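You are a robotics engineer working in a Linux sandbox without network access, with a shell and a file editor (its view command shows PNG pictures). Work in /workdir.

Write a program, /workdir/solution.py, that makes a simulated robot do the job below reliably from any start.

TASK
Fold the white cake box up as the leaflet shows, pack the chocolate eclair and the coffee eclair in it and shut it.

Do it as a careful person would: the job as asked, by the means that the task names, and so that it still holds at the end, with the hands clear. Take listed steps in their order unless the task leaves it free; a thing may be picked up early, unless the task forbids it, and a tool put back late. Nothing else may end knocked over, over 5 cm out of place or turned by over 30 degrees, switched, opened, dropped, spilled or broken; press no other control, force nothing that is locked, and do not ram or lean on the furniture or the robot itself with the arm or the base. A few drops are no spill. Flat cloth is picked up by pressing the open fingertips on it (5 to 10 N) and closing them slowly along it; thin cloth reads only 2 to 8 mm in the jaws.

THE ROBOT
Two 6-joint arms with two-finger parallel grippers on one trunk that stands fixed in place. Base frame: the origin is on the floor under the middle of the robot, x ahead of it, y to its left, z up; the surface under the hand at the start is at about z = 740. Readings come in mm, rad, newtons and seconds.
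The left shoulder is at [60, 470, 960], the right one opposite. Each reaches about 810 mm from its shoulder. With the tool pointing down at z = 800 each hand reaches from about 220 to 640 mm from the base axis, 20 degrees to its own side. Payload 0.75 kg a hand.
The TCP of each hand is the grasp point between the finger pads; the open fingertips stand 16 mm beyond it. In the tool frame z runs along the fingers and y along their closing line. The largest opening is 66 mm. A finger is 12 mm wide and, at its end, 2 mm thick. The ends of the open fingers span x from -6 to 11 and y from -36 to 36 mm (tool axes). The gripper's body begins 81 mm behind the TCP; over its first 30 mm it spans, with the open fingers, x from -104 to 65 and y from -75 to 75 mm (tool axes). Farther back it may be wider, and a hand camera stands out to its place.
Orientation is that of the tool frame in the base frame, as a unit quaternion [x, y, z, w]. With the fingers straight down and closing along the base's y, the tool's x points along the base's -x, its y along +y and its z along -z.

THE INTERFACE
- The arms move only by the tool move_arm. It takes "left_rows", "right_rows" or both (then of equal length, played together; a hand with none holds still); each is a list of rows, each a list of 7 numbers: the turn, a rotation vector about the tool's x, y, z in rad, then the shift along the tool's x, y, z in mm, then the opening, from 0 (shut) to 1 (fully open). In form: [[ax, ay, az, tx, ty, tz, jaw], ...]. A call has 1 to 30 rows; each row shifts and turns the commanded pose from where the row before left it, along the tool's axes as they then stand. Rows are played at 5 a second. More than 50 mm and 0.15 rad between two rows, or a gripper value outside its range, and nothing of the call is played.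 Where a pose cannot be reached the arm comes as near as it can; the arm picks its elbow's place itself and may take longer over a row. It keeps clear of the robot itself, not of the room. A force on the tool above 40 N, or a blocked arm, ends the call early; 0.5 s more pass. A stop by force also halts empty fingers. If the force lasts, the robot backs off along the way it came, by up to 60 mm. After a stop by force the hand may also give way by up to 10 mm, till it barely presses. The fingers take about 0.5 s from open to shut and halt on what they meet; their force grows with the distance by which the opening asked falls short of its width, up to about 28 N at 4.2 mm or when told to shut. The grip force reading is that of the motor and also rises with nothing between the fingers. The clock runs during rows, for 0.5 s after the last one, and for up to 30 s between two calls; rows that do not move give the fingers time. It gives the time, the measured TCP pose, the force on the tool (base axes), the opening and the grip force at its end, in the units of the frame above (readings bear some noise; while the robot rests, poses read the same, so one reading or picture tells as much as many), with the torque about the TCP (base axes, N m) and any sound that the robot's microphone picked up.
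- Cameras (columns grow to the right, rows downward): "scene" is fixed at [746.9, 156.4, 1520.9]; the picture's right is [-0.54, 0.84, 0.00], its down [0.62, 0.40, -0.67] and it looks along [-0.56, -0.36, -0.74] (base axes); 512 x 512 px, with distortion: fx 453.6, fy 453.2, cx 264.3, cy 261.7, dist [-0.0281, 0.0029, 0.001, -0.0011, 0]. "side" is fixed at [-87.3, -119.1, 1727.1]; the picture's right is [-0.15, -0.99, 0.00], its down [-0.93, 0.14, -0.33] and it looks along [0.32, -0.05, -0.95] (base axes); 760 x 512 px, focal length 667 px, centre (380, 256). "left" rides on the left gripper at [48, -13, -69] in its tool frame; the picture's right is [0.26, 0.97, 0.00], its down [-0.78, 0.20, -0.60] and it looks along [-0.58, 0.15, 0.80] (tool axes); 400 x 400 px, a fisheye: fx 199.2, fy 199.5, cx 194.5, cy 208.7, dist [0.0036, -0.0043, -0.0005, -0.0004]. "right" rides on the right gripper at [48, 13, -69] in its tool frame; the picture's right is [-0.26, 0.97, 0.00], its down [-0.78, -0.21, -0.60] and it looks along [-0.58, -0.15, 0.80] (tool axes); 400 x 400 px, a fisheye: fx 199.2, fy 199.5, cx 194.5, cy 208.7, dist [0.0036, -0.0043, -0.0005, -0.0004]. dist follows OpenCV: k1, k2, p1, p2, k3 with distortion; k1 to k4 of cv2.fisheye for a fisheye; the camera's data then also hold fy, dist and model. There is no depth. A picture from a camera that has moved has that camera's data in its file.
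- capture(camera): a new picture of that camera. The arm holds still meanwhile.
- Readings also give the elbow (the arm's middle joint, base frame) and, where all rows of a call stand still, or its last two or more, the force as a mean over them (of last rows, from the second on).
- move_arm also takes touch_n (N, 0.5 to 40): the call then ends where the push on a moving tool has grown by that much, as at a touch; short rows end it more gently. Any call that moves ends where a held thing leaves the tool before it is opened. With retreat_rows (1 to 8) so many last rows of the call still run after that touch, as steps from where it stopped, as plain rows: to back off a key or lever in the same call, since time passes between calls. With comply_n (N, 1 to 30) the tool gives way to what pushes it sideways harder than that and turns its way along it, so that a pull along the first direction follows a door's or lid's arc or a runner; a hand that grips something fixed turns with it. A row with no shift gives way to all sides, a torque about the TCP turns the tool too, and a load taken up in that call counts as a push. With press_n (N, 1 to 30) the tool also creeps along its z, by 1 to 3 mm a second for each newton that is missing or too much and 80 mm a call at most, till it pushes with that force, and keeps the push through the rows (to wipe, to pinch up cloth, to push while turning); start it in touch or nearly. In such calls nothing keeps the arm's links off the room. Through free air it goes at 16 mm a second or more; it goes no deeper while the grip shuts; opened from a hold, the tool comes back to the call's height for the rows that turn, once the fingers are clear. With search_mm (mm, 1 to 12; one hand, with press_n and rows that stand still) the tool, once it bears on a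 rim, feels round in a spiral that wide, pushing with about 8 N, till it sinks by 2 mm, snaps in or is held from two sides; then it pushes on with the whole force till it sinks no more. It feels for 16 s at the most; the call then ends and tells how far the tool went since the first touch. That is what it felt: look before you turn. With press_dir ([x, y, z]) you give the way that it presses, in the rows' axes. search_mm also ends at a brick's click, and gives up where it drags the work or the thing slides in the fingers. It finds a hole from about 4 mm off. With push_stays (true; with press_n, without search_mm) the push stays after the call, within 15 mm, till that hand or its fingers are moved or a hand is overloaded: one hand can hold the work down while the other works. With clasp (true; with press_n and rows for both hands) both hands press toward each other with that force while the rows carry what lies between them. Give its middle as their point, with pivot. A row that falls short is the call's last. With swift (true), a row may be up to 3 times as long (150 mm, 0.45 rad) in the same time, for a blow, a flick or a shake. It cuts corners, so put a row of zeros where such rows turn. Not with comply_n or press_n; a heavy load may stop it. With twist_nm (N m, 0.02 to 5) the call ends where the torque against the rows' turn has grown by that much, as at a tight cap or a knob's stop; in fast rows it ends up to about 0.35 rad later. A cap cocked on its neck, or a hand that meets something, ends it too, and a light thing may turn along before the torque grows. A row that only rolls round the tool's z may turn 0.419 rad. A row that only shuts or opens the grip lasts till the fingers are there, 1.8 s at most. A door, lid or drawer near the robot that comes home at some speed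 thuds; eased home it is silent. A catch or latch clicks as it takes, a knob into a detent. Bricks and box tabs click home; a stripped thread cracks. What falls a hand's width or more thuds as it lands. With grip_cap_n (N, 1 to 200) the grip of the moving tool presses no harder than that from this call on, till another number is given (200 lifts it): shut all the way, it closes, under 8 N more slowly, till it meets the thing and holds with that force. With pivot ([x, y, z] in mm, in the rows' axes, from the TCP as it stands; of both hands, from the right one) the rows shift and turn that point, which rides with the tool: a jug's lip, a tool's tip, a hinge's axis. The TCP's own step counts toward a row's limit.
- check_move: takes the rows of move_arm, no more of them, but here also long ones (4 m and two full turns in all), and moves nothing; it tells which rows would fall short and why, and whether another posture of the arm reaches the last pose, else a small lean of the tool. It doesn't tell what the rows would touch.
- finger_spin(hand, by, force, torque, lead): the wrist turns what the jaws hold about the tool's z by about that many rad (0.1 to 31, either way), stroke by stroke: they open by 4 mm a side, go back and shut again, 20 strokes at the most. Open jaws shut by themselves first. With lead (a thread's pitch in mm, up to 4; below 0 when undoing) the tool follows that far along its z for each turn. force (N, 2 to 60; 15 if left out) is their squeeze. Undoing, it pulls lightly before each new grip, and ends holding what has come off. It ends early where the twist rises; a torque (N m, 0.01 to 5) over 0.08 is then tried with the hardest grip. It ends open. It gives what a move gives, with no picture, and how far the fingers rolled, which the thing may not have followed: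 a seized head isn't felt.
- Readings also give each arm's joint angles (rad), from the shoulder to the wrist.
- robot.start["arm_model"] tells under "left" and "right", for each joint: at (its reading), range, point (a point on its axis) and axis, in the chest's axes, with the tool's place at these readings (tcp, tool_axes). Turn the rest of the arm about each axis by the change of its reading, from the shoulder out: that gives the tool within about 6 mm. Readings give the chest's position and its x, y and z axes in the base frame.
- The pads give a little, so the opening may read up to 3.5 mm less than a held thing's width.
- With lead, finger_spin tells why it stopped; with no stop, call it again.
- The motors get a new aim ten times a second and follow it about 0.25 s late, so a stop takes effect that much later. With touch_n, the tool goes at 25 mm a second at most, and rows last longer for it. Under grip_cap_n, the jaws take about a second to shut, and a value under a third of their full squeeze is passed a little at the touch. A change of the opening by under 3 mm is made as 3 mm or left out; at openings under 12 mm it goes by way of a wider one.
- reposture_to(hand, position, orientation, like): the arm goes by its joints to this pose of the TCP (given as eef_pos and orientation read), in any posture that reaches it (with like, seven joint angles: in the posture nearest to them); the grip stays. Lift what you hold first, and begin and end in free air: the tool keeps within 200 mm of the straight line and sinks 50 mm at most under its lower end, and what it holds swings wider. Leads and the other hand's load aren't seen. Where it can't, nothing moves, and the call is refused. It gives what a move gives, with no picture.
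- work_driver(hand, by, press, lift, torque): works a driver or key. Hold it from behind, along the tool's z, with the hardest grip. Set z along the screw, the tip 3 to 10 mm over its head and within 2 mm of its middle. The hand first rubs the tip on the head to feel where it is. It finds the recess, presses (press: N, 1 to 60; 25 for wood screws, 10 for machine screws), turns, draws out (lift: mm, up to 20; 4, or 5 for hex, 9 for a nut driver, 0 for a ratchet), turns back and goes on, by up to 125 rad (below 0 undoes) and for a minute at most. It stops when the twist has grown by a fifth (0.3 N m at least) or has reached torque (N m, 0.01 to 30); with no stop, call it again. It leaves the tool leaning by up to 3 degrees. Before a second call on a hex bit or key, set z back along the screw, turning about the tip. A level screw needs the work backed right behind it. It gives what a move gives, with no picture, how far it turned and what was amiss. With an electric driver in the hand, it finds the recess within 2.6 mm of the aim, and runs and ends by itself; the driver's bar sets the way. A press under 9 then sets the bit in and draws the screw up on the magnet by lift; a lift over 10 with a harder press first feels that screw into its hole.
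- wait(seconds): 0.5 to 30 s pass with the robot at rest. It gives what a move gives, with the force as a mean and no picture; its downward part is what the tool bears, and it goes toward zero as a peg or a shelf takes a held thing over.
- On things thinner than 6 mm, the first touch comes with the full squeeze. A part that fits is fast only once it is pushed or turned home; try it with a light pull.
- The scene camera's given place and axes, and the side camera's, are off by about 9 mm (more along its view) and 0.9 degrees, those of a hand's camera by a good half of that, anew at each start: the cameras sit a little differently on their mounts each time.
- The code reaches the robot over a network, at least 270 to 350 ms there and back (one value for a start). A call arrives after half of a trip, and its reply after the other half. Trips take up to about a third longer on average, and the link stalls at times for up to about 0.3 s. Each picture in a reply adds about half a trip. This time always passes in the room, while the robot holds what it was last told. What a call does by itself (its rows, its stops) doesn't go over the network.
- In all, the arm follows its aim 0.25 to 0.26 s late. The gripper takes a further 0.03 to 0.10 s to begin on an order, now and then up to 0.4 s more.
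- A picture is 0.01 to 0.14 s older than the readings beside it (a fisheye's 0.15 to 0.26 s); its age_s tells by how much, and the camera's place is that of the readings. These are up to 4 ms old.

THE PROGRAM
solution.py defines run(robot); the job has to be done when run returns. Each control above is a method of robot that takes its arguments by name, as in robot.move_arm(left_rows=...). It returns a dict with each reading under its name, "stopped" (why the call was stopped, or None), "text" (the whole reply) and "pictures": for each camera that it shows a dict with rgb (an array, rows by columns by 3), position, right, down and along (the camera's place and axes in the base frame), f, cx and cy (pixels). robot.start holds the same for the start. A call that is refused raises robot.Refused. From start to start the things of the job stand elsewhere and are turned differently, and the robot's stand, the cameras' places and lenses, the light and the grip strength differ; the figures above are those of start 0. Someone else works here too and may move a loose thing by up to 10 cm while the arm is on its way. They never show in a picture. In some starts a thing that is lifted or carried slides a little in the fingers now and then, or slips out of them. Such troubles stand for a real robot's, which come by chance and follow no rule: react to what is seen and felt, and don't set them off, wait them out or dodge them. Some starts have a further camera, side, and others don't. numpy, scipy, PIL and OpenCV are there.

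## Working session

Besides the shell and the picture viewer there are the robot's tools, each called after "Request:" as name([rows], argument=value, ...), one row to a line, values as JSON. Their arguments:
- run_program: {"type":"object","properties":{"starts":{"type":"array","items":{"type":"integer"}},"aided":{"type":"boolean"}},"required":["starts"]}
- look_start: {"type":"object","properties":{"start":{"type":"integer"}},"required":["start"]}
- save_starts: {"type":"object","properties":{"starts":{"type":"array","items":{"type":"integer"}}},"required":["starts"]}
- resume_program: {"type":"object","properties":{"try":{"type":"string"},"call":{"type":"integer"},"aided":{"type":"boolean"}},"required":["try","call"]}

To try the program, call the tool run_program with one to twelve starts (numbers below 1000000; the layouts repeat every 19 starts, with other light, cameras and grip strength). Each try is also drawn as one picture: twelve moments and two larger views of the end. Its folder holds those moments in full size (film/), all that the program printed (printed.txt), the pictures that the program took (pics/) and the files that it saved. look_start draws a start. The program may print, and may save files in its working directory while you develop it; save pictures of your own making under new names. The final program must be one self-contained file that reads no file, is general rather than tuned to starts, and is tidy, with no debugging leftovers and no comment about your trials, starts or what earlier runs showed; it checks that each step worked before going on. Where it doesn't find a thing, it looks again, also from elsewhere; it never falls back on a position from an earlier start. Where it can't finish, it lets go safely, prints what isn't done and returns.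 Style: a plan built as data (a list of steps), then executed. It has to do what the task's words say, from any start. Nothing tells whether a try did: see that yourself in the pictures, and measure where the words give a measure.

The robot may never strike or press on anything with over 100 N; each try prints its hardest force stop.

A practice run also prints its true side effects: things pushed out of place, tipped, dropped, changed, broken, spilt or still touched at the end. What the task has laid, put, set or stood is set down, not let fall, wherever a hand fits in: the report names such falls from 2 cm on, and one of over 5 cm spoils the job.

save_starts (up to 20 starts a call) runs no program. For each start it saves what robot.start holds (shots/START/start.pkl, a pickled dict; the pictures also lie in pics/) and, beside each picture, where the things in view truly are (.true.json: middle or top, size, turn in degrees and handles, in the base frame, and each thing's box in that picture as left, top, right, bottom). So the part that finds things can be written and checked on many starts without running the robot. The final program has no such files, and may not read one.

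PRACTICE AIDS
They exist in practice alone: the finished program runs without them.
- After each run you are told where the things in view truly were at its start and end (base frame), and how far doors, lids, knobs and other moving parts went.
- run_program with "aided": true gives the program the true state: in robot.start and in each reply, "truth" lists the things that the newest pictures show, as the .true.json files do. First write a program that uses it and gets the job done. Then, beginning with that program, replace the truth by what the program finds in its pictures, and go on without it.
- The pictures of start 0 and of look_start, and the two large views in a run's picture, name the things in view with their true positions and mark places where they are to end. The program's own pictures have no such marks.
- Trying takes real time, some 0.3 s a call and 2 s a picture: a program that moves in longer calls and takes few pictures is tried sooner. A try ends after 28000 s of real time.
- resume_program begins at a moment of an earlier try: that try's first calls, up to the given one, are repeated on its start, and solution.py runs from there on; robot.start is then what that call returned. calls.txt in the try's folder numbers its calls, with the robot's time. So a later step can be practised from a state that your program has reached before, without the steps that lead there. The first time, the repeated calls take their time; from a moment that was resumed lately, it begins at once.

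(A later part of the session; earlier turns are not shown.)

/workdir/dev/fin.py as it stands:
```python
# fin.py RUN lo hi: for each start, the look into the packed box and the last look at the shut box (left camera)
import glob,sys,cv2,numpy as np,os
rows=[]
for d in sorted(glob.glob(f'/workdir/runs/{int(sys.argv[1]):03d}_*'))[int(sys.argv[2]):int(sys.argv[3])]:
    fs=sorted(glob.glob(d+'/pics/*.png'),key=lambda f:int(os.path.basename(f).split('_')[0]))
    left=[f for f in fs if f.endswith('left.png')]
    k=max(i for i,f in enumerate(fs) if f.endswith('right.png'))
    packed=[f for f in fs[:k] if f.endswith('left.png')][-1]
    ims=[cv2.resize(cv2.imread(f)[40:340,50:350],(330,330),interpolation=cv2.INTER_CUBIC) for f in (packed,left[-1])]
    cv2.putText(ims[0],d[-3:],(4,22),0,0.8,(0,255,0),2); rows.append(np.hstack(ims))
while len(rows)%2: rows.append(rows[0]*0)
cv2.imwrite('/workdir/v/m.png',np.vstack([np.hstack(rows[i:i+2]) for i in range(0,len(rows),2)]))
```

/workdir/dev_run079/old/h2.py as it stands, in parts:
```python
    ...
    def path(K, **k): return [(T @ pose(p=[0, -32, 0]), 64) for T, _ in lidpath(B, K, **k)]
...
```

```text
truly, at the end (base frame, mm): white cake box inside top [351.0, -99.0, 743.0], turned -170.0 degrees; white cake box back wall middle [367.0, -184.0, 766.0], turned to 87.6 degrees (shut 90.0, open 0.0); cake box leaflet middle [598.0, -263.0, 873.0], turned -90.0 degrees; white cake box right lid wing middle [278.0, -115.0, 768.0], turned to 95.9 degrees (shut 90.0, open 0.0); white cake box lid middle [352.0, -104.0, 787.0], turned to 94.6 degrees (shut 90.0, open 0.0); white cake box right side middle [271.0, -112.0, 766.0], turned to 89.7 degrees (shut 90.0, open 0.0); small baking tray middle [258.0, 120.0, 745.0],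 turned -162.0 degrees
truly, parts that move: white cake box left back ear turns from 90 (shut) to 0 (open) degrees: 0 at the start, -9.6 to 158.4 on the way, 89.5 at the end; white cake box left lid wing turns from 90 (shut) to 0 (open) degrees: 0 at the start, 0 to 165.5 on the way, 87.9 at the end; white cake box back wall turns from 90 (shut) to 0 (open) degrees: -0 at the start, -0.8 to 90.7 on the way, 87.6 at the end; white cake box left side turns from 90 (shut) to 0 (open) degrees: 0 at the start, 0 to 139.2 on the way, 89.7 at the end; white cake box lid turns from 90 (shut) to 0 (open) degrees: 0 at the start, -0.6 to 94.6 on the way, 94.6 at the end; white cake box right back ear turns from 90 (shut) to 0 (open) degrees: 0 at the start, -1.9 to 158.8 on the way, 89.4 at the end; white cake box left front ear turns from 90 (shut) to 0 (open) degrees: -0 at the start, -9.7 to 130.8 on the way, 89.6 at the end; white cake box lid flap turns from 90 (shut) to 0 (open) degrees: 0 at the start, 0 to 104.9 on the way, 85.1 at the end
stand the far side wall up: stopped in row 6 (right hand): the force on the tool passed its limit at 40 N (the readings are from after the stop); the commanded pose is now the measured one
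pack the second eclair: the jaws hold no eclair
The box is folded, packed and shut.

start 172: the program ran to its end; ended at 2458 s after 1098 calls; force stops 0; side effects: none; picture: runs/082_start172/film.png
truly, at the start (base frame, mm): white cake box middle [317.0, -82.0, 741.0], turned 165.0 degrees; chocolate eclair middle [384.0, 335.0, 756.0], turned -143.0 degrees; white cake box inside top [316.0, -84.0, 743.0], turned 165.0 degrees; coffee eclair middle [324.0, 289.0, 756.0], turned -143.0 degrees; white cake box left side middle [419.0, -110.0, 741.0], turned to 0.0 degrees (shut 90.0, open 0.0); white cake box front wall middle [346.0, 25.0, 741.0], turned to -0.0 degrees (shut 90.0, open 0.0); white cake box back wall middle [287.0, -190.0, 741.0], turned to -0.0 degrees (shut 90.0, open 0.0); white cake box right side middle [214.0, -55.0, 741.0], turned to 0.0 degrees (shut 90.0, open 0.0); white cake box left back ear middle [390.0, -217.0, 741.0], turned to 0.0 degrees (shut 90.0, open 0.0); white cake box left front ear middle [449.0, -2.0, 741.0], turned to -0.0 degrees (shut 90.0, open 0.0); white cake box wall top middle [353.0, 52.0, 741.0], turned to -0.0 degrees (shut 90.0, open 0.0); white cake box inner wall middle [360.0, 78.0, 741.0], turned to 0.0 degrees (shut 90.0, open 0.0); white cake box right back ear middle [185.0, -161.0, 741.0], turned to 0.0 degrees (shut 90.0, open 0.0); white cake box right front ear middle [244.0, 54.0, 741.0], turned to -0.0 degrees (shut 90.0, open 0.0); small baking tray middle [354.0, 312.0, 745.0], turned -143.0 degrees; cake box leaflet middle [633.0, -140.0, 873.0], turned -88.0 degrees
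truly, at the end (base frame, mm): white cake box inside top [349.0, -82.0, 743.0], turned -176.0 degrees; small baking tray middle [353.0, 312.0, 745.0], turned -143.0 degrees; white cake box back wall middle [355.0, -168.0, 766.0], turned to 87.7 degrees (shut 90.0, open 0.0); white cake box lid middle [349.0, -88.0, 788.0], turned to 94.0 degrees (shut 90.0, open 0.0)
truly, parts that move: white cake box left side turns from 90 (shut) to 0 (open) degrees: 0 at the start, 0 to 137.5 on the way, 89.5 at the end; white cake box front wall turns from 90 (shut) to 0 (open) degrees: -0 at the start, -0.8 to 91 on the way, 89.4 at the end; white cake box back wall turns from 90 (shut) to 0 (open) degrees: -0 at the start, -1.2 to 90.7 on the way, 87.7 at the end; white cake box right side turns from 90 (shut) to 0 (open) degrees: 0 at the start, 0 to 146.4 on the way, 89.5 at the end; white cake box left back ear turns from 90 (shut) to 0 (open) degrees: 0 at the start, -6 to 159.3 on the way, 89.8 at the end; white cake box left front ear turns from 90 (shut) to 0 (open) degrees: -0 at the start, -6 to 134 on the way, 89.6 at the end; white cake box wall top turns from 90 (shut) to 0 (open) degrees: -0 at the start, -0.1 to 90.3 on the way, 87.6 at the end; white cake box inner wall turns from 90 (shut) to 0 (open) degrees: 0 at the start, -0.2 to 121.4 on the way, 91.5 at the end
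The box is folded, packed and shut.

start 173: the program ran to its end; ended at 2162 s after 975 calls; force stops 0; side effects: none; picture: runs/082_start173/film.png
truly, at the start (base frame, mm): white cake box middle [349.0, -236.0, 741.0], turned -177.0 degrees; chocolate eclair middle [478.0, 201.0, 756.0], turned -105.0 degrees; white cake box inside top [349.0, -238.0, 743.0], turned -177.0 degrees; coffee eclair middle [458.0, 127.0, 756.0], turned -105.0 degrees; white cake box left side middle [455.0, -230.0, 741.0], turned to 0.0 degrees (shut 90.0, open 0.0); white cake box left back ear middle [461.0, -341.0, 741.0], turned to 0.0 degrees (shut 90.0, open 0.0); small baking tray middle [468.0, 164.0, 745.0], turned -105.0 degrees; white cake box back wall middle [355.0, -347.0, 741.0], turned to -0.0 degrees (shut 90.0, open 0.0); white cake box inner wall middle [339.0, -70.0, 741.0], turned to 0.0 degrees (shut 90.0, open 0.0); cake box leaflet middle [674.0, -267.0, 873.0], turned -89.0 degrees; white cake box left front ear middle [448.0, -118.0, 741.0], turned to -0.0 degrees (shut 90.0, open 0.0); white cake box front wall middle [343.0, -125.0, 741.0], turned to -0.0 degrees (shut 90.0, open 0.0); white cake box right side middle [243.0, -242.0, 741.0], turned to 0.0 degrees (shut 90.0, open 0.0); white cake box right back ear middle [249.0, -353.0, 741.0], turned to 0.0 degrees (shut 90.0, open 0.0); white cake box left lid wing middle [457.0, -451.0, 741.0], turned to 0.0 degrees (shut 90.0, open 0.0); white cake box wall top middle [341.0, -97.0, 741.0], turned to -0.0 degrees (shut 90.0, open 0.0)
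truly, at the end (base frame, mm): white cake box inside top [354.0, -90.0, 743.0], turned -176.0 degrees; white cake box back wall middle [360.0, -175.0, 766.0], turned to 88.1 degrees (shut 90.0, open 0.0); small baking tray middle [468.0, 164.0, 745.0], turned -105.0 degrees
truly, parts that move: white cake box left side turns from 90 (shut) to 0 (open) degrees: 0 at the start, 0 to 140.2 on the way, 89.5 at the end; white cake box left back ear turns from 90 (shut) to 0 (open) degrees: 0 at the start, -8.5 to 159 on the way, 90.3 at the end; white cake box back wall turns from 90 (shut) to 0 (open) degrees: -0 at the start, -0.8 to 90.6 on the way, 88.1 at the end; white cake box inner wall turns from 90 (shut) to 0 (open) degrees: 0 at the start, -1.2 to 120.5 on the way, 89 at the end; white cake box left front ear turns from 90 (shut) to 0 (open) degrees: -0 at the start, -8.3 to 131.7 on the way, 89.6 at the end; white cake box front wall turns from 90 (shut) to 0 (open) degrees: -0 at the start, -0.3 to 91.6 on the way, 89.4 at the end; white cake box right side turns from 90 (shut) to 0 (open) degrees: 0 at the start, 0 to 135.8 on the way, 89.5 at the end; white cake box right back ear turns from 90 (shut) to 0 (open) degrees: 0 at the start, -2.8 to 153.4 on the way, 90.3 at the end
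The box is folded, packed and shut.

start 174: the program ran to its end; ended at 2197 s after 999 calls; force stops 1, the hardest at 40 N; side effects: none; picture: runs/082_start174/film.png
truly, at the start (base frame, mm): white cake box middle [362.0, -198.0, 741.0], turned 169.0 degrees; chocolate eclair middle [432.0, 193.0, 756.0], turned -147.0 degrees; white cake box inside top [361.0, -200.0, 743.0], turned 169.0 degrees; coffee eclair middle [369.0, 151.0, 756.0], turned -147.0 degrees; small baking tray middle [400.0, 172.0, 745.0], turned -147.0 degrees; white cake box left side middle [466.0, -219.0, 741.0], turned to 0.0 degrees (shut 90.0, open 0.0); white cake box back wall middle [340.0, -307.0, 741.0], turned to -0.0 degrees (shut 90.0, open 0.0); white cake box left back ear middle [444.0, -327.0, 741.0], turned to 0.0 degrees (shut 90.0, open 0.0); white cake box inner wall middle [394.0, -35.0, 741.0], turned to 0.0 degrees (shut 90.0, open 0.0); white cake box right side middle [258.0, -177.0, 741.0], turned to 0.0 degrees (shut 90.0, open 0.0); white cake box front wall middle [383.0, -89.0, 741.0], turned to -0.0 degrees (shut 90.0, open 0.0); white cake box left front ear middle [488.0, -108.0, 741.0], turned to -0.0 degrees (shut 90.0, open 0.0); white cake box right back ear middle [236.0, -286.0, 741.0], turned to 0.0 degrees (shut 90.0, open 0.0); white cake box wall top middle [389.0, -61.0, 741.0], turned to -0.0 degrees (shut 90.0, open 0.0); white cake box lid middle [319.0, -411.0, 741.0], turned to 0.0 degrees (shut 90.0, open 0.0); white cake box left lid wing middle [413.0, -433.0, 741.0], turned to 0.0 degrees (shut 90.0, open 0.0)
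truly, at the end (base frame, mm): white cake box inside top [343.0, -99.0, 743.0], turned -170.0 degrees; white cake box back wall middle [359.0, -184.0, 766.0], turned to 87.8 degrees (shut 90.0, open 0.0); small baking tray middle [400.0, 172.0, 745.0], turned -147.0 degrees; white cake box right lid wing middle [269.0, -115.0, 768.0], turned to 93.9 degrees (shut 90.0, open 0.0); white cake box lid middle [344.0, -105.0, 788.0], turned to 94.2 degrees (shut 90.0, open 0.0); white cake box right side middle [263.0, -112.0, 766.0], turned to 89.6 degrees (shut 90.0, open 0.0)
truly, parts that move: white cake box left side turns from 90 (shut) to 0 (open) degrees: 0 at the start, 0 to 139.7 on the way, 89.6 at the end; white cake box back wall turns from 90 (shut) to 0 (open) degrees: -0 at the start, -0.5 to 90.6 on the way, 87.8 at the end; white cake box left back ear turns from 90 (shut) to 0 (open) degrees: 0 at the start, -7.6 to 156.8 on the way, 90.2 at the end; white cake box inner wall turns from 90 (shut) to 0 (open) degrees: 0 at the start, -1.5 to 120.1 on the way, 89.6 at the end; white cake box right side turns from 90 (shut) to 0 (open) degrees: 0 at the start, 0 to 136.4 on the way, 89.6 at the end; white cake box front wall turns from 90 (shut) to 0 (open) degrees: -0 at the start, -0.6 to 91.8 on the way, 89.4 at the end; white cake box left front ear turns from 90 (shut) to 0 (open) degrees: -0 at the start, -7.3 to 130.5 on the way, 89.6 at the end; white cake box right back ear turns from 90 (shut) to 0 (open) degrees: 0 at the start, -3.8 to 156.4 on the way, 90.1 at the end
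The box is folded, packed and shut.

start 175: the program ran to its end; ended at 2241 s after 1012 calls; force stops 2, the hardest at 45 N; side effects: none; picture: runs/082_start175/film.png
truly, at the start (base frame, mm): white cake box middle [461.0, -240.0, 741.0], turned 164.0 degrees; chocolate eclair middle [530.0, 117.0, 756.0], turned 178.0 degrees; white cake box inside top [461.0, -242.0, 743.0], turned 164.0 degrees; coffee eclair middle [455.0, 120.0, 756.0], turned 178.0 degrees; white cake box back wall middle [431.0, -347.0, 741.0], turned to -0.0 degrees (shut 90.0, open 0.0); white cake box right back ear middle [329.0, -317.0, 741.0], turned to 0.0 degrees (shut 90.0, open 0.0); white cake box right side middle [359.0, -211.0, 741.0], turned to 0.0 degrees (shut 90.0, open 0.0); white cake box left back ear middle [533.0, -375.0, 741.0], turned to 0.0 degrees (shut 90.0, open 0.0); white cake box left side middle [563.0, -269.0, 741.0], turned to 0.0 degrees (shut 90.0, open 0.0); white cake box lid middle [402.0, -449.0, 741.0], turned to 0.0 degrees (shut 90.0, open 0.0); white cake box right lid wing middle [309.0, -426.0, 741.0], turned to 0.0 degrees (shut 90.0, open 0.0); white cake box front wall middle [492.0, -133.0, 741.0], turned to -0.0 degrees (shut 90.0, open 0.0); white cake box right front ear middle [390.0, -103.0, 741.0], turned to -0.0 degrees (shut 90.0, open 0.0); white cake box wall top middle [500.0, -106.0, 741.0], turned to -0.0 degrees (shut 90.0, open 0.0); white cake box left lid wing middle [493.0, -478.0, 741.0], turned to 0.0 degrees (shut 90.0, open 0.0); white cake box left front ear middle [594.0, -161.0, 741.0], turned to -0.0 degrees (shut 90.0, open 0.0)
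truly, at the end (base frame, mm): white cake box inside top [335.0, -90.0, 743.0], turned -169.0 degrees; white cake box back wall middle [352.0, -174.0, 766.0], turned to 88.3 degrees (shut 90.0, open 0.0); white cake box right lid wing middle [262.0, -107.0, 769.0], turned to 94.6 degrees (shut 90.0, open 0.0); white cake box lid middle [336.0, -94.0, 788.0], turned to 93.6 degrees (shut 90.0, open 0.0); white cake box right side middle [255.0, -104.0, 766.0], turned to 89.5 degrees (shut 90.0, open 0.0)
truly, parts that move: white cake box back wall turns from 90 (shut) to 0 (open) degrees: -0 at the start, -0.9 to 90.6 on the way, 88.3 at the end; white cake box right back ear turns from 90 (shut) to 0 (open) degrees: 0 at the start, -12.4 to 156.3 on the way, 89.8 at the end; white cake box right side turns from 90 (shut) to 0 (open) degrees: 0 at the start, 0 to 140.5 on the way, 89.5 at the end; white cake box left back ear turns from 90 (shut) to 0 (open) degrees: 0 at the start, -1.2 to 157.4 on the way, 89.8 at the end; white cake box left side turns from 90 (shut) to 0 (open) degrees: 0 at the start, 0 to 133.3 on the way, 89.5 at the end; white cake box lid turns from 90 (shut) to 0 (open) degrees: 0 at the start, -0.6 to 93.6 on the way, 93.6 at the end; white cake box right lid wing turns from 90 (shut) to 0 (open) degrees: 0 at the start, 0 to 159.3 on the way, 94.6 at the end; white cake box front wall turns from 90 (shut) to 0 (open) degrees: -0 at the start, -1 to 91.9 on the way, 89.4 at the end
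The box is folded, packed and shut.

start 176: the program ran to its end; ended at 2334 s after 1041 calls; force stops 5, the hardest at 47 N; side effects: none; picture: runs/082_start176/film.png
truly, at the start (base frame, mm): white cake box middle [456.0, -298.0, 741.0], turned -176.0 degrees; chocolate eclair middle [453.0, 111.0, 756.0], turned -146.0 degrees; white cake box inside top [456.0, -300.0, 743.0], turned -176.0 degrees; coffee eclair middle [390.0, 68.0, 756.0], turned -146.0 degrees; small baking tray middle [422.0, 89.0, 745.0], turned -146.0 degrees; white cake box right side middle [350.0, -306.0, 741.0], turned to 0.0 degrees (shut 90.0, open 0.0); white cake box right front ear middle [342.0, -194.0, 741.0], turned to -0.0 degrees (shut 90.0, open 0.0); white cake box right back ear middle [359.0, -416.0, 741.0], turned to 0.0 degrees (shut 90.0, open 0.0); white cake box front wall middle [448.0, -187.0, 741.0], turned to -0.0 degrees (shut 90.0, open 0.0); white cake box inner wall middle [444.0, -132.0, 741.0], turned to 0.0 degrees (shut 90.0, open 0.0); white cake box wall top middle [446.0, -159.0, 741.0], turned to -0.0 degrees (shut 90.0, open 0.0); white cake box back wall middle [465.0, -409.0, 741.0], turned to -0.0 degrees (shut 90.0, open 0.0); white cake box left side middle [562.0, -290.0, 741.0], turned to 0.0 degrees (shut 90.0, open 0.0); white cake box left front ear middle [554.0, -178.0, 741.0], turned to -0.0 degrees (shut 90.0, open 0.0); white cake box left back ear middle [570.0, -400.0, 741.0], turned to 0.0 degrees (shut 90.0, open 0.0); white cake box right lid wing middle [377.0, -525.0, 741.0], turned to 0.0 degrees (shut 90.0, open 0.0)
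truly, at the end (base frame, mm): white cake box inside top [342.0, -117.0, 743.0], turned -169.0 degrees; white cake box right back ear middle [304.0, -206.0, 766.0], turned to 90.6 degrees (shut 90.0, open 0.0); white cake box back wall middle [358.0, -201.0, 766.0], turned to 88.4 degrees (shut 90.0, open 0.0); white cake box right lid wing middle [266.0, -133.0, 769.0], turned to 87.9 degrees (shut 90.0, open 0.0); white cake box lid middle [343.0, -121.0, 788.0], turned to 93.6 degrees (shut 90.0, open 0.0); white cake box right side middle [262.0, -130.0, 766.0], turned to 89.5 degrees (shut 90.0, open 0.0)
truly, parts that move: white cake box right side turns from 90 (shut) to 0 (open) degrees: 0 at the start, 0 to 130.5 on the way, 89.5 at the end; white cake box right front ear turns from 90 (shut) to 0 (open) degrees: -0 at the start, -0 to 129.2 on the way, 89.6 at the end; white cake box right back ear turns from 90 (shut) to 0 (open) degrees: 0 at the start, 0 to 153.5 on the way, 90.6 at the end; white cake box front wall turns from 90 (shut) to 0 (open) degrees: -0 at the start, -0.9 to 92.4 on the way, 89.4 at the end; white cake box inner wall turns from 90 (shut) to 0 (open) degrees: 0 at the start, -0.1 to 122 on the way, 92.6 at the end; white cake box wall top turns from 90 (shut) to 0 (open) degrees: -0 at the start, -0.1 to 88.9 on the way, 86.5 at the end; white cake box back wall turns from 90 (shut) to 0 (open) degrees: -0 at the start, -0.2 to 90.8 on the way, 88.4 at the end; white cake box left side turns from 90 (shut) to 0 (open) degrees: 0 at the start, 0 to 135.3 on the way, 89.5 at the end
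The box is folded, packed and shut.

start 177: the program ran to its end; ended at 2605 s after 1169 calls; force stops 0; side effects: none; picture: runs/082_start177/film.png
truly, at the start (base frame, mm): white cake box middle [345.0, -47.0, 741.0], turned 164.0 degrees; chocolate eclair middle [354.0, 220.0, 756.0], turned 67.0 degrees; white cake box inside top [345.0, -49.0, 743.0], turned 164.0 degrees; coffee eclair middle [384.0, 290.0, 756.0], turned 67.0 degrees; small baking tray middle [369.0, 255.0, 745.0], turned 67.0 degrees; white cake box inner wall middle [393.0, 113.0, 741.0], turned to 0.0 degrees (shut 90.0, open 0.0); white cake box wall top middle [385.0, 86.0, 741.0], turned to -0.0 degrees (shut 90.0, open 0.0); white cake box right front ear middle [276.0, 91.0, 741.0], turned to -0.0 degrees (shut 90.0, open 0.0); white cake box front wall middle [377.0, 60.0, 741.0], turned to -0.0 degrees (shut 90.0, open 0.0); white cake box right side middle [244.0, -17.0, 741.0], turned to -0.0 degrees (shut 90.0, open 0.0); white cake box back wall middle [314.0, -154.0, 741.0], turned to -0.0 degrees (shut 90.0, open 0.0); white cake box right back ear middle [212.0, -123.0, 741.0], turned to 0.0 degrees (shut 90.0, open 0.0); white cake box left front ear middle [479.0, 31.0, 741.0], turned to -0.0 degrees (shut 90.0, open 0.0); white cake box left side middle [447.0, -77.0, 741.0], turned to -0.0 degrees (shut 90.0, open 0.0); white cake box left back ear middle [416.0, -183.0, 741.0], turned to 0.0 degrees (shut 90.0, open 0.0); white cake box lid middle [284.0, -255.0, 741.0], turned to 0.0 degrees (shut 90.0, open 0.0)
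truly, at the end (base frame, mm): white cake box middle [342.0, -97.0, 741.0], turned -172.0 degrees; white cake box inside top [342.0, -99.0, 743.0], turned -172.0 degrees; small baking tray middle [369.0, 255.0, 745.0], turned 67.0 degrees; white cake box back wall middle [354.0, -183.0, 766.0], turned to 88.2 degrees (shut 90.0, open 0.0); white cake box lid middle [343.0, -103.0, 788.0], turned to 93.8 degrees (shut 90.0, open 0.0); white cake box right lid wing middle [268.0, -111.0, 769.0], turned to 94.7 degrees (shut 90.0, open 0.0); white cake box right side middle [261.0, -108.0, 766.0], turned to 89.5 degrees (shut 90.0, open 0.0)
truly, parts that move: white cake box inner wall turns from 90 (shut) to 0 (open) degrees: 0 at the start, -1.4 to 120.8 on the way, 90.6 at the end; white cake box wall top turns from 90 (shut) to 0 (open) degrees: -0 at the start, -0.1 to 91.5 on the way, 88.6 at the end; white cake box right front ear turns from 90 (shut) to 0 (open) degrees: -0 at the start, -19 to 132.5 on the way, 89.6 at the end; white cake box front wall turns from 90 (shut) to 0 (open) degrees: -0 at the start, -0.7 to 91.3 on the way, 89.4 at the end; white cake box right side turns from 90 (shut) to 0 (open) degrees: -0 at the start, -0 to 144.6 on the way, 89.5 at the end; white cake box back wall turns from 90 (shut) to 0 (open) degrees: -0 at the start, -1.1 to 90.6 on the way, 88.2 at the end; white cake box right back ear turns from 90 (shut) to 0 (open) degrees: 0 at the start, -19.3 to 154 on the way, 89.5 at the end; white cake box left front ear turns from 90 (shut) to 0 (open) degrees: -0 at the start, -6.7 to 132.7 on the way, 89.6 at the end
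The box is folded, packed and shut.

start 178: the program ran to its end; ended at 2245 s after 1038 calls; force stops 7, the hardest at 47 N; side effects: none; picture: runs/082_start178/film.png
truly, at the start (base frame, mm): white cake box middle [360.0, -210.0, 741.0], turned 177.0 degrees; chocolate eclair middle [443.0, 223.0, 756.0], turned -145.0 degrees; white cake box inside top [360.0, -212.0, 743.0], turned 177.0 degrees; coffee eclair middle [381.0, 179.0, 756.0], turned -145.0 degrees; small baking tray middle [412.0, 201.0, 745.0], turned -145.0 degrees; white cake box right side middle [254.0, -204.0, 741.0], turned to 0.0 degrees (shut 90.0, open 0.0); white cake box front wall middle [367.0, -99.0, 741.0], turned to -0.0 degrees (shut 90.0, open 0.0); white cake box right front ear middle [261.0, -92.0, 741.0], turned to -0.0 degrees (shut 90.0, open 0.0); white cake box wall top middle [369.0, -71.0, 741.0], turned to -0.0 degrees (shut 90.0, open 0.0); white cake box inner wall middle [370.0, -44.0, 741.0], turned to 0.0 degrees (shut 90.0, open 0.0); white cake box left side middle [466.0, -217.0, 741.0], turned to 0.0 degrees (shut 90.0, open 0.0); white cake box back wall middle [354.0, -321.0, 741.0], turned to -0.0 degrees (shut 90.0, open 0.0); white cake box right back ear middle [248.0, -315.0, 741.0], turned to 0.0 degrees (shut 90.0, open 0.0); white cake box left front ear middle [473.0, -104.0, 741.0], turned to -0.0 degrees (shut 90.0, open 0.0); cake box leaflet middle [609.0, -202.0, 873.0], turned -100.0 degrees; white cake box left back ear middle [460.0, -327.0, 741.0], turned to 0.0 degrees (shut 90.0, open 0.0)
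truly, at the end (base frame, mm): white cake box inside top [342.0, -85.0, 743.0], turned -176.0 degrees; white cake box back wall middle [348.0, -170.0, 766.0], turned to 88.0 degrees (shut 90.0, open 0.0); small baking tray middle [412.0, 201.0, 745.0], turned -145.0 degrees
truly, parts that move: white cake box right side turns from 90 (shut) to 0 (open) degrees: 0 at the start, 0 to 131.7 on the way, 89.5 at the end; white cake box front wall turns from 90 (shut) to 0 (open) degrees: -0 at the start, -0.5 to 92.6 on the way, 89.4 at the end; white cake box right front ear turns from 90 (shut) to 0 (open) degrees: -0 at the start, -1.1 to 129.5 on the way, 89.6 at the end; white cake box wall top turns from 90 (shut) to 0 (open) degrees: -0 at the start, -0 to 90.6 on the way, 87.8 at the end; white cake box inner wall turns from 90 (shut) to 0 (open) degrees: 0 at the start, -1 to 122.6 on the way, 91.4 at the end; white cake box left side turns from 90 (shut) to 0 (open) degrees: 0 at the start, 0 to 137 on the way, 89.5 at the end; white cake box back wall turns from 90 (shut) to 0 (open) degrees: -0 at the start, -0.7 to 90.7 on the way, 88 at the end; white cake box right back ear turns from 90 (shut) to 0 (open) degrees: 0 at the start, -1.1 to 150.7 on the way, 90 at the end
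The box is folded, packed and shut.

start 179: the program ran to its end; ended at 2206 s after 1011 calls; force stops 5, the hardest at 40 N; side effects: none; picture: runs/082_start179/film.png
truly, at the start (base frame, mm): white cake box middle [379.0, -308.0, 741.0], turned -173.0 degrees; chocolate eclair middle [426.0, 165.0, 756.0], turned -113.0 degrees; white cake box inside top [380.0, -310.0, 743.0], turned -173.0 degrees; coffee eclair middle [397.0, 95.0, 756.0], turned -113.0 degrees; small baking tray middle [411.0, 130.0, 745.0], turned -113.0 degrees; white cake box inner wall middle [360.0, -143.0, 741.0], turned to 0.0 degrees (shut 90.0, open 0.0); white cake box right side middle [274.0, -321.0, 741.0], turned to 0.0 degrees (shut 90.0, open 0.0); white cake box back wall middle [393.0, -419.0, 741.0], turned to -0.0 degrees (shut 90.0, open 0.0); white cake box wall top middle [363.0, -170.0, 741.0], turned to -0.0 degrees (shut 90.0, open 0.0); white cake box right back ear middle [287.0, -431.0, 741.0], turned to 0.0 degrees (shut 90.0, open 0.0); white cake box left side middle [485.0, -296.0, 741.0], turned to 0.0 degrees (shut 90.0, open 0.0); white cake box front wall middle [366.0, -198.0, 741.0], turned to -0.0 degrees (shut 90.0, open 0.0); white cake box left back ear middle [498.0, -406.0, 741.0], turned to 0.0 degrees (shut 90.0, open 0.0); white cake box right front ear middle [261.0, -209.0, 741.0], turned to -0.0 degrees (shut 90.0, open 0.0); cake box leaflet middle [620.0, -350.0, 873.0], turned -89.0 degrees; white cake box left front ear middle [471.0, -184.0, 741.0], turned to -0.0 degrees (shut 90.0, open 0.0)
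truly, at the end (base frame, mm): white cake box middle [338.0, -111.0, 741.0], turned -169.0 degrees; white cake box inside top [338.0, -112.0, 743.0], turned -169.0 degrees; white cake box back wall middle [355.0, -196.0, 766.0], turned to 88.0 degrees (shut 90.0, open 0.0); cake box leaflet middle [632.0, -351.0, 873.0], turned -91.0 degrees; white cake box right lid wing middle [264.0, -129.0, 768.0], turned to 90.3 degrees (shut 90.0, open 0.0); white cake box lid middle [339.0, -117.0, 788.0], turned to 94.0 degrees (shut 90.0, open 0.0); white cake box right side middle [258.0, -126.0, 766.0], turned to 89.5 degrees (shut 90.0, open 0.0)
truly, parts that move: white cake box inner wall turns from 90 (shut) to 0 (open) degrees: 0 at the start, -0.2 to 122 on the way, 89 at the end; white cake box right side turns from 90 (shut) to 0 (open) degrees: 0 at the start, 0 to 143.5 on the way, 89.5 at the end; white cake box back wall turns from 90 (shut) to 0 (open) degrees: -0 at the start, -0.6 to 90.7 on the way, 88 at the end; white cake box wall top turns from 90 (shut) to 0 (open) degrees: -0 at the start, -0.1 to 92.4 on the way, 90.1 at the end; white cake box right back ear turns from 90 (shut) to 0 (open) degrees: 0 at the start, -16.6 to 154 on the way, 89.8 at the end; white cake box left side turns from 90 (shut) to 0 (open) degrees: 0 at the start, 0 to 139.3 on the way, 89.5 at the end; white cake box front wall turns from 90 (shut) to 0 (open) degrees: -0 at the start, -0.3 to 92 on the way, 89.4 at the end; white cake box left back ear turns from 90 (shut) to 0 (open) degrees: 0 at the start, -9.9 to 161.1 on the way, 90.1 at the end
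The box is folded, packed and shut.
```

```bash
cd /workdir/dev
python fin.py 82 0 6; cp ../v/m.png ../v/m1.png; python fin.py 82 6 12; cp ../v/m.png ../v/m2.png
python - <<'E'
import glob,os,cv2,numpy as np
rows=[]
for s in (169,171):
    fs=sorted(glob.glob(f'/workdir/runs/082_start{s}/pics/*.png'),key=lambda f:int(os.path.basename(f).split('_')[0]))
    k=max(i for i,f in enumerate(fs) if f.endswith('right.png'))
    left=[f for f in fs[:k] if f.endswith('left.png')][-12:]
    ims=[cv2.resize(cv2.imread(f),(215,215),interpolation=cv2.INTER_AREA) for f in left]
    for im,f in zip(ims,left): cv2.putText(im,f'{s}:'+os.path.basename(f).split('_')[0],(2,14),0,0.5,(0,255,0),1)
    rows+=[np.hstack(ims[:6]),np.hstack(ims[6:])]
cv2.imwrite('/workdir/v/m3.png',np.vstack(rows))
E
cd /workdir; cmp solution.py final_v2.py && cmp solution.py runs/082_start179/solution.py && echo "solution.py is the file that was tried"; grep -n "open(\|pickle\|truth\|shim" solution.py
```

```text
solution.py is the file that was tried
```

View /workdir/v/m1.png

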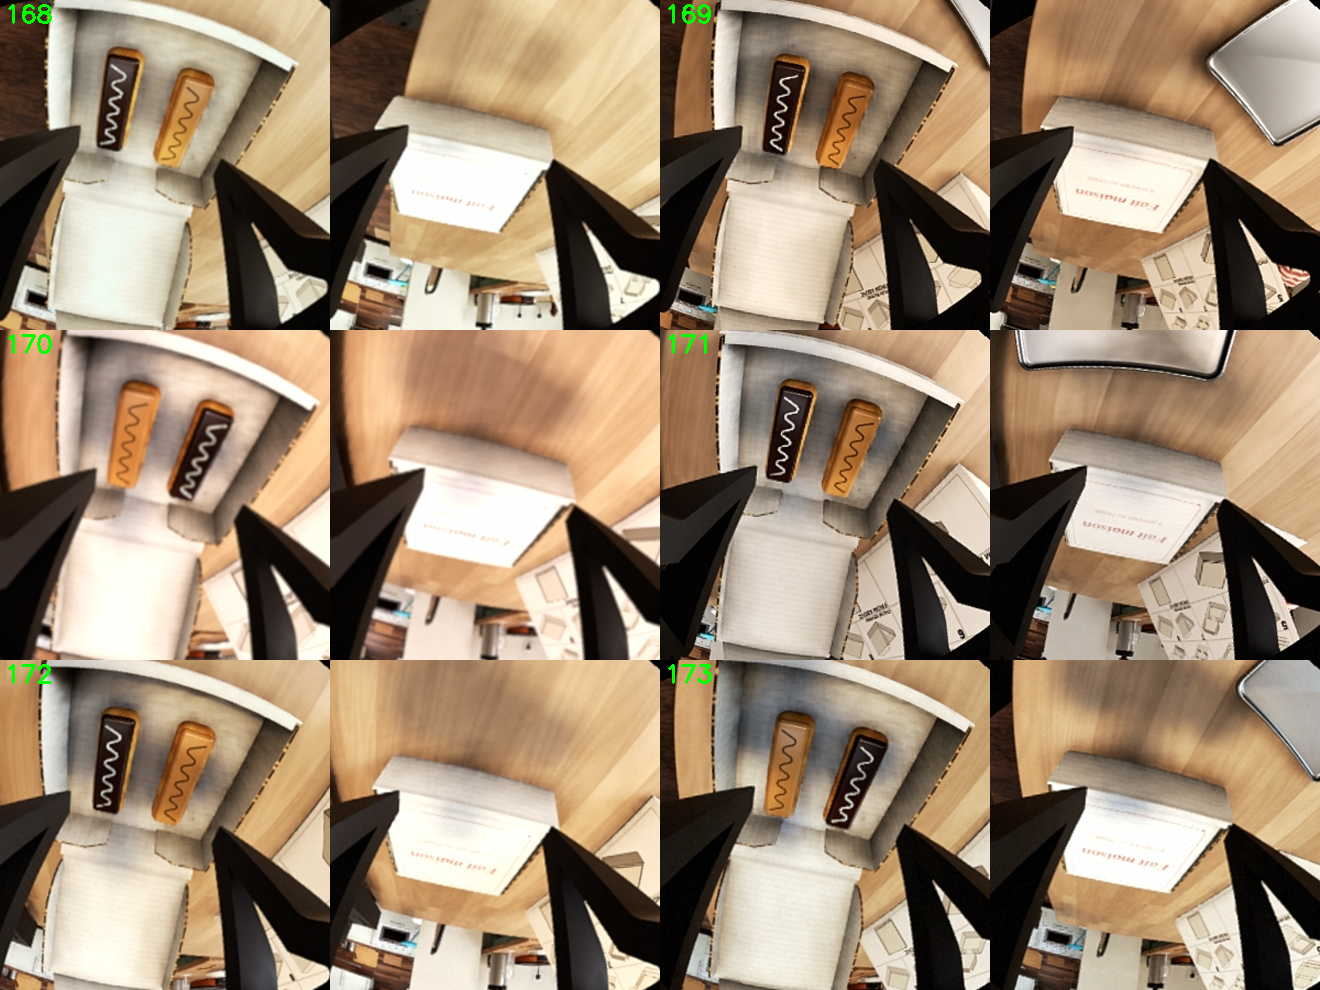

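View /workdir/v/m2.png

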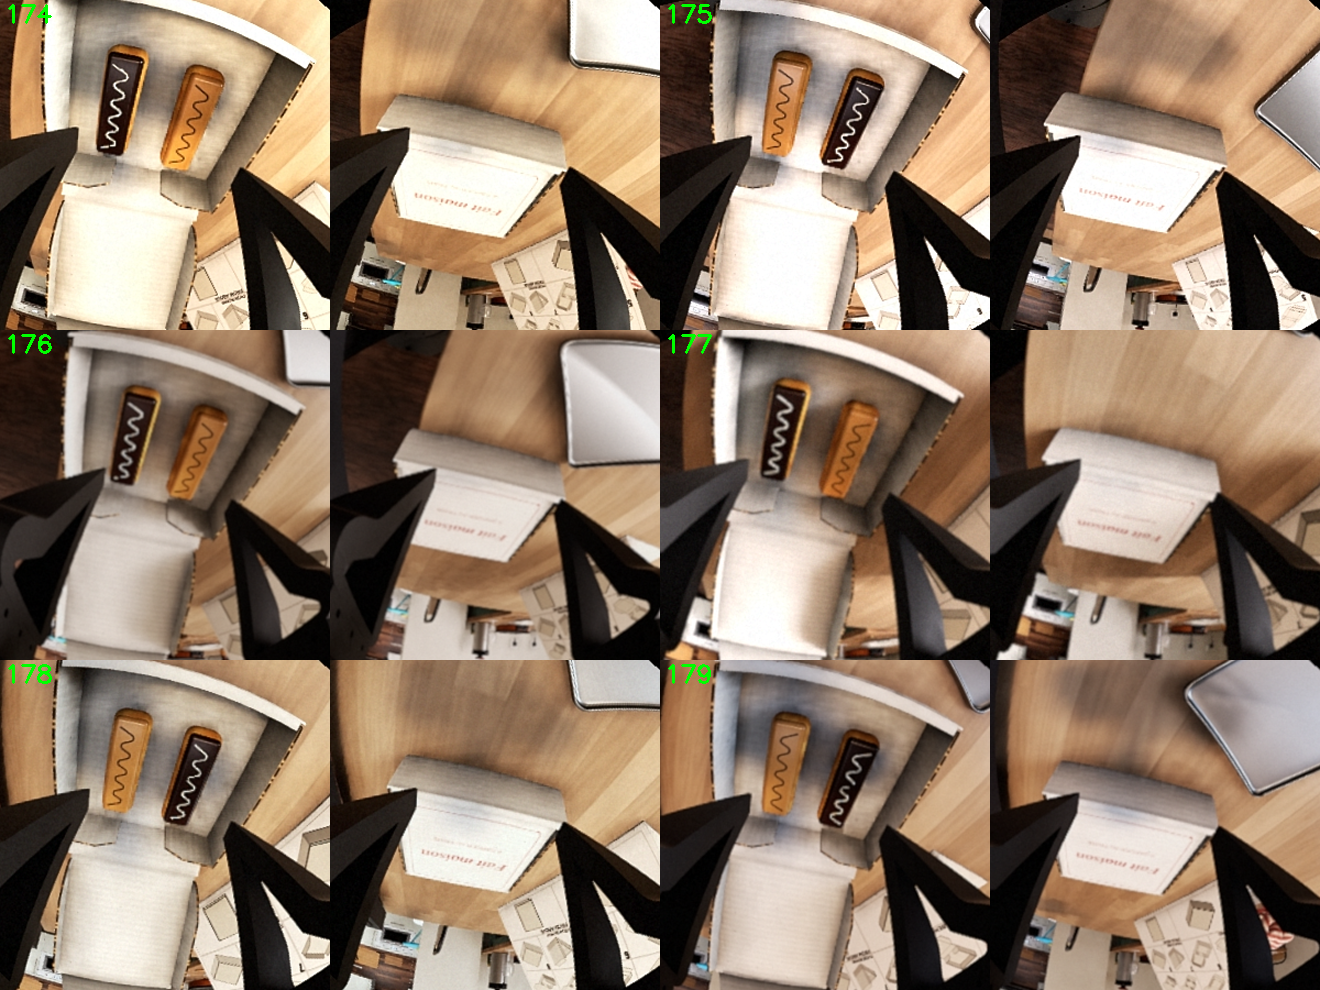

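View /workdir/v/m3.png

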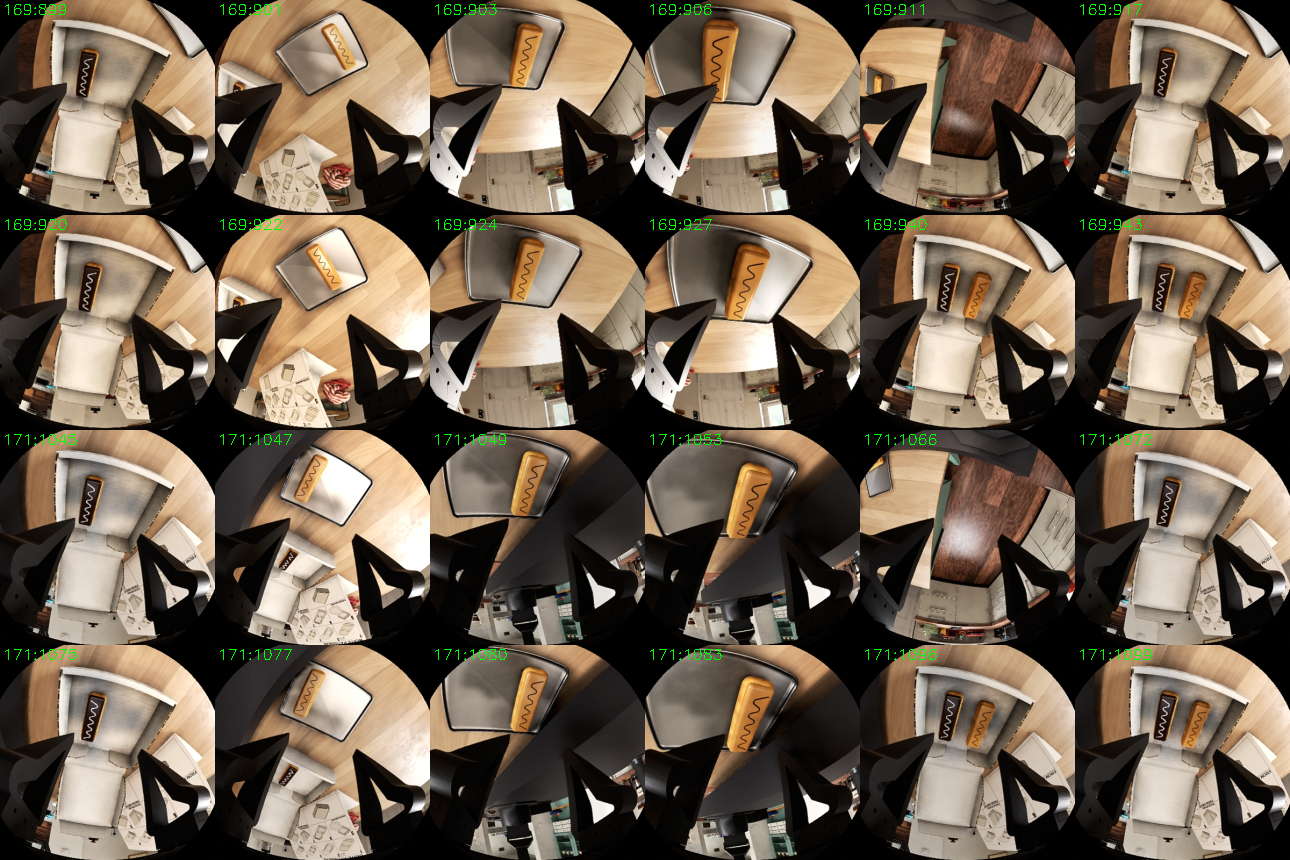

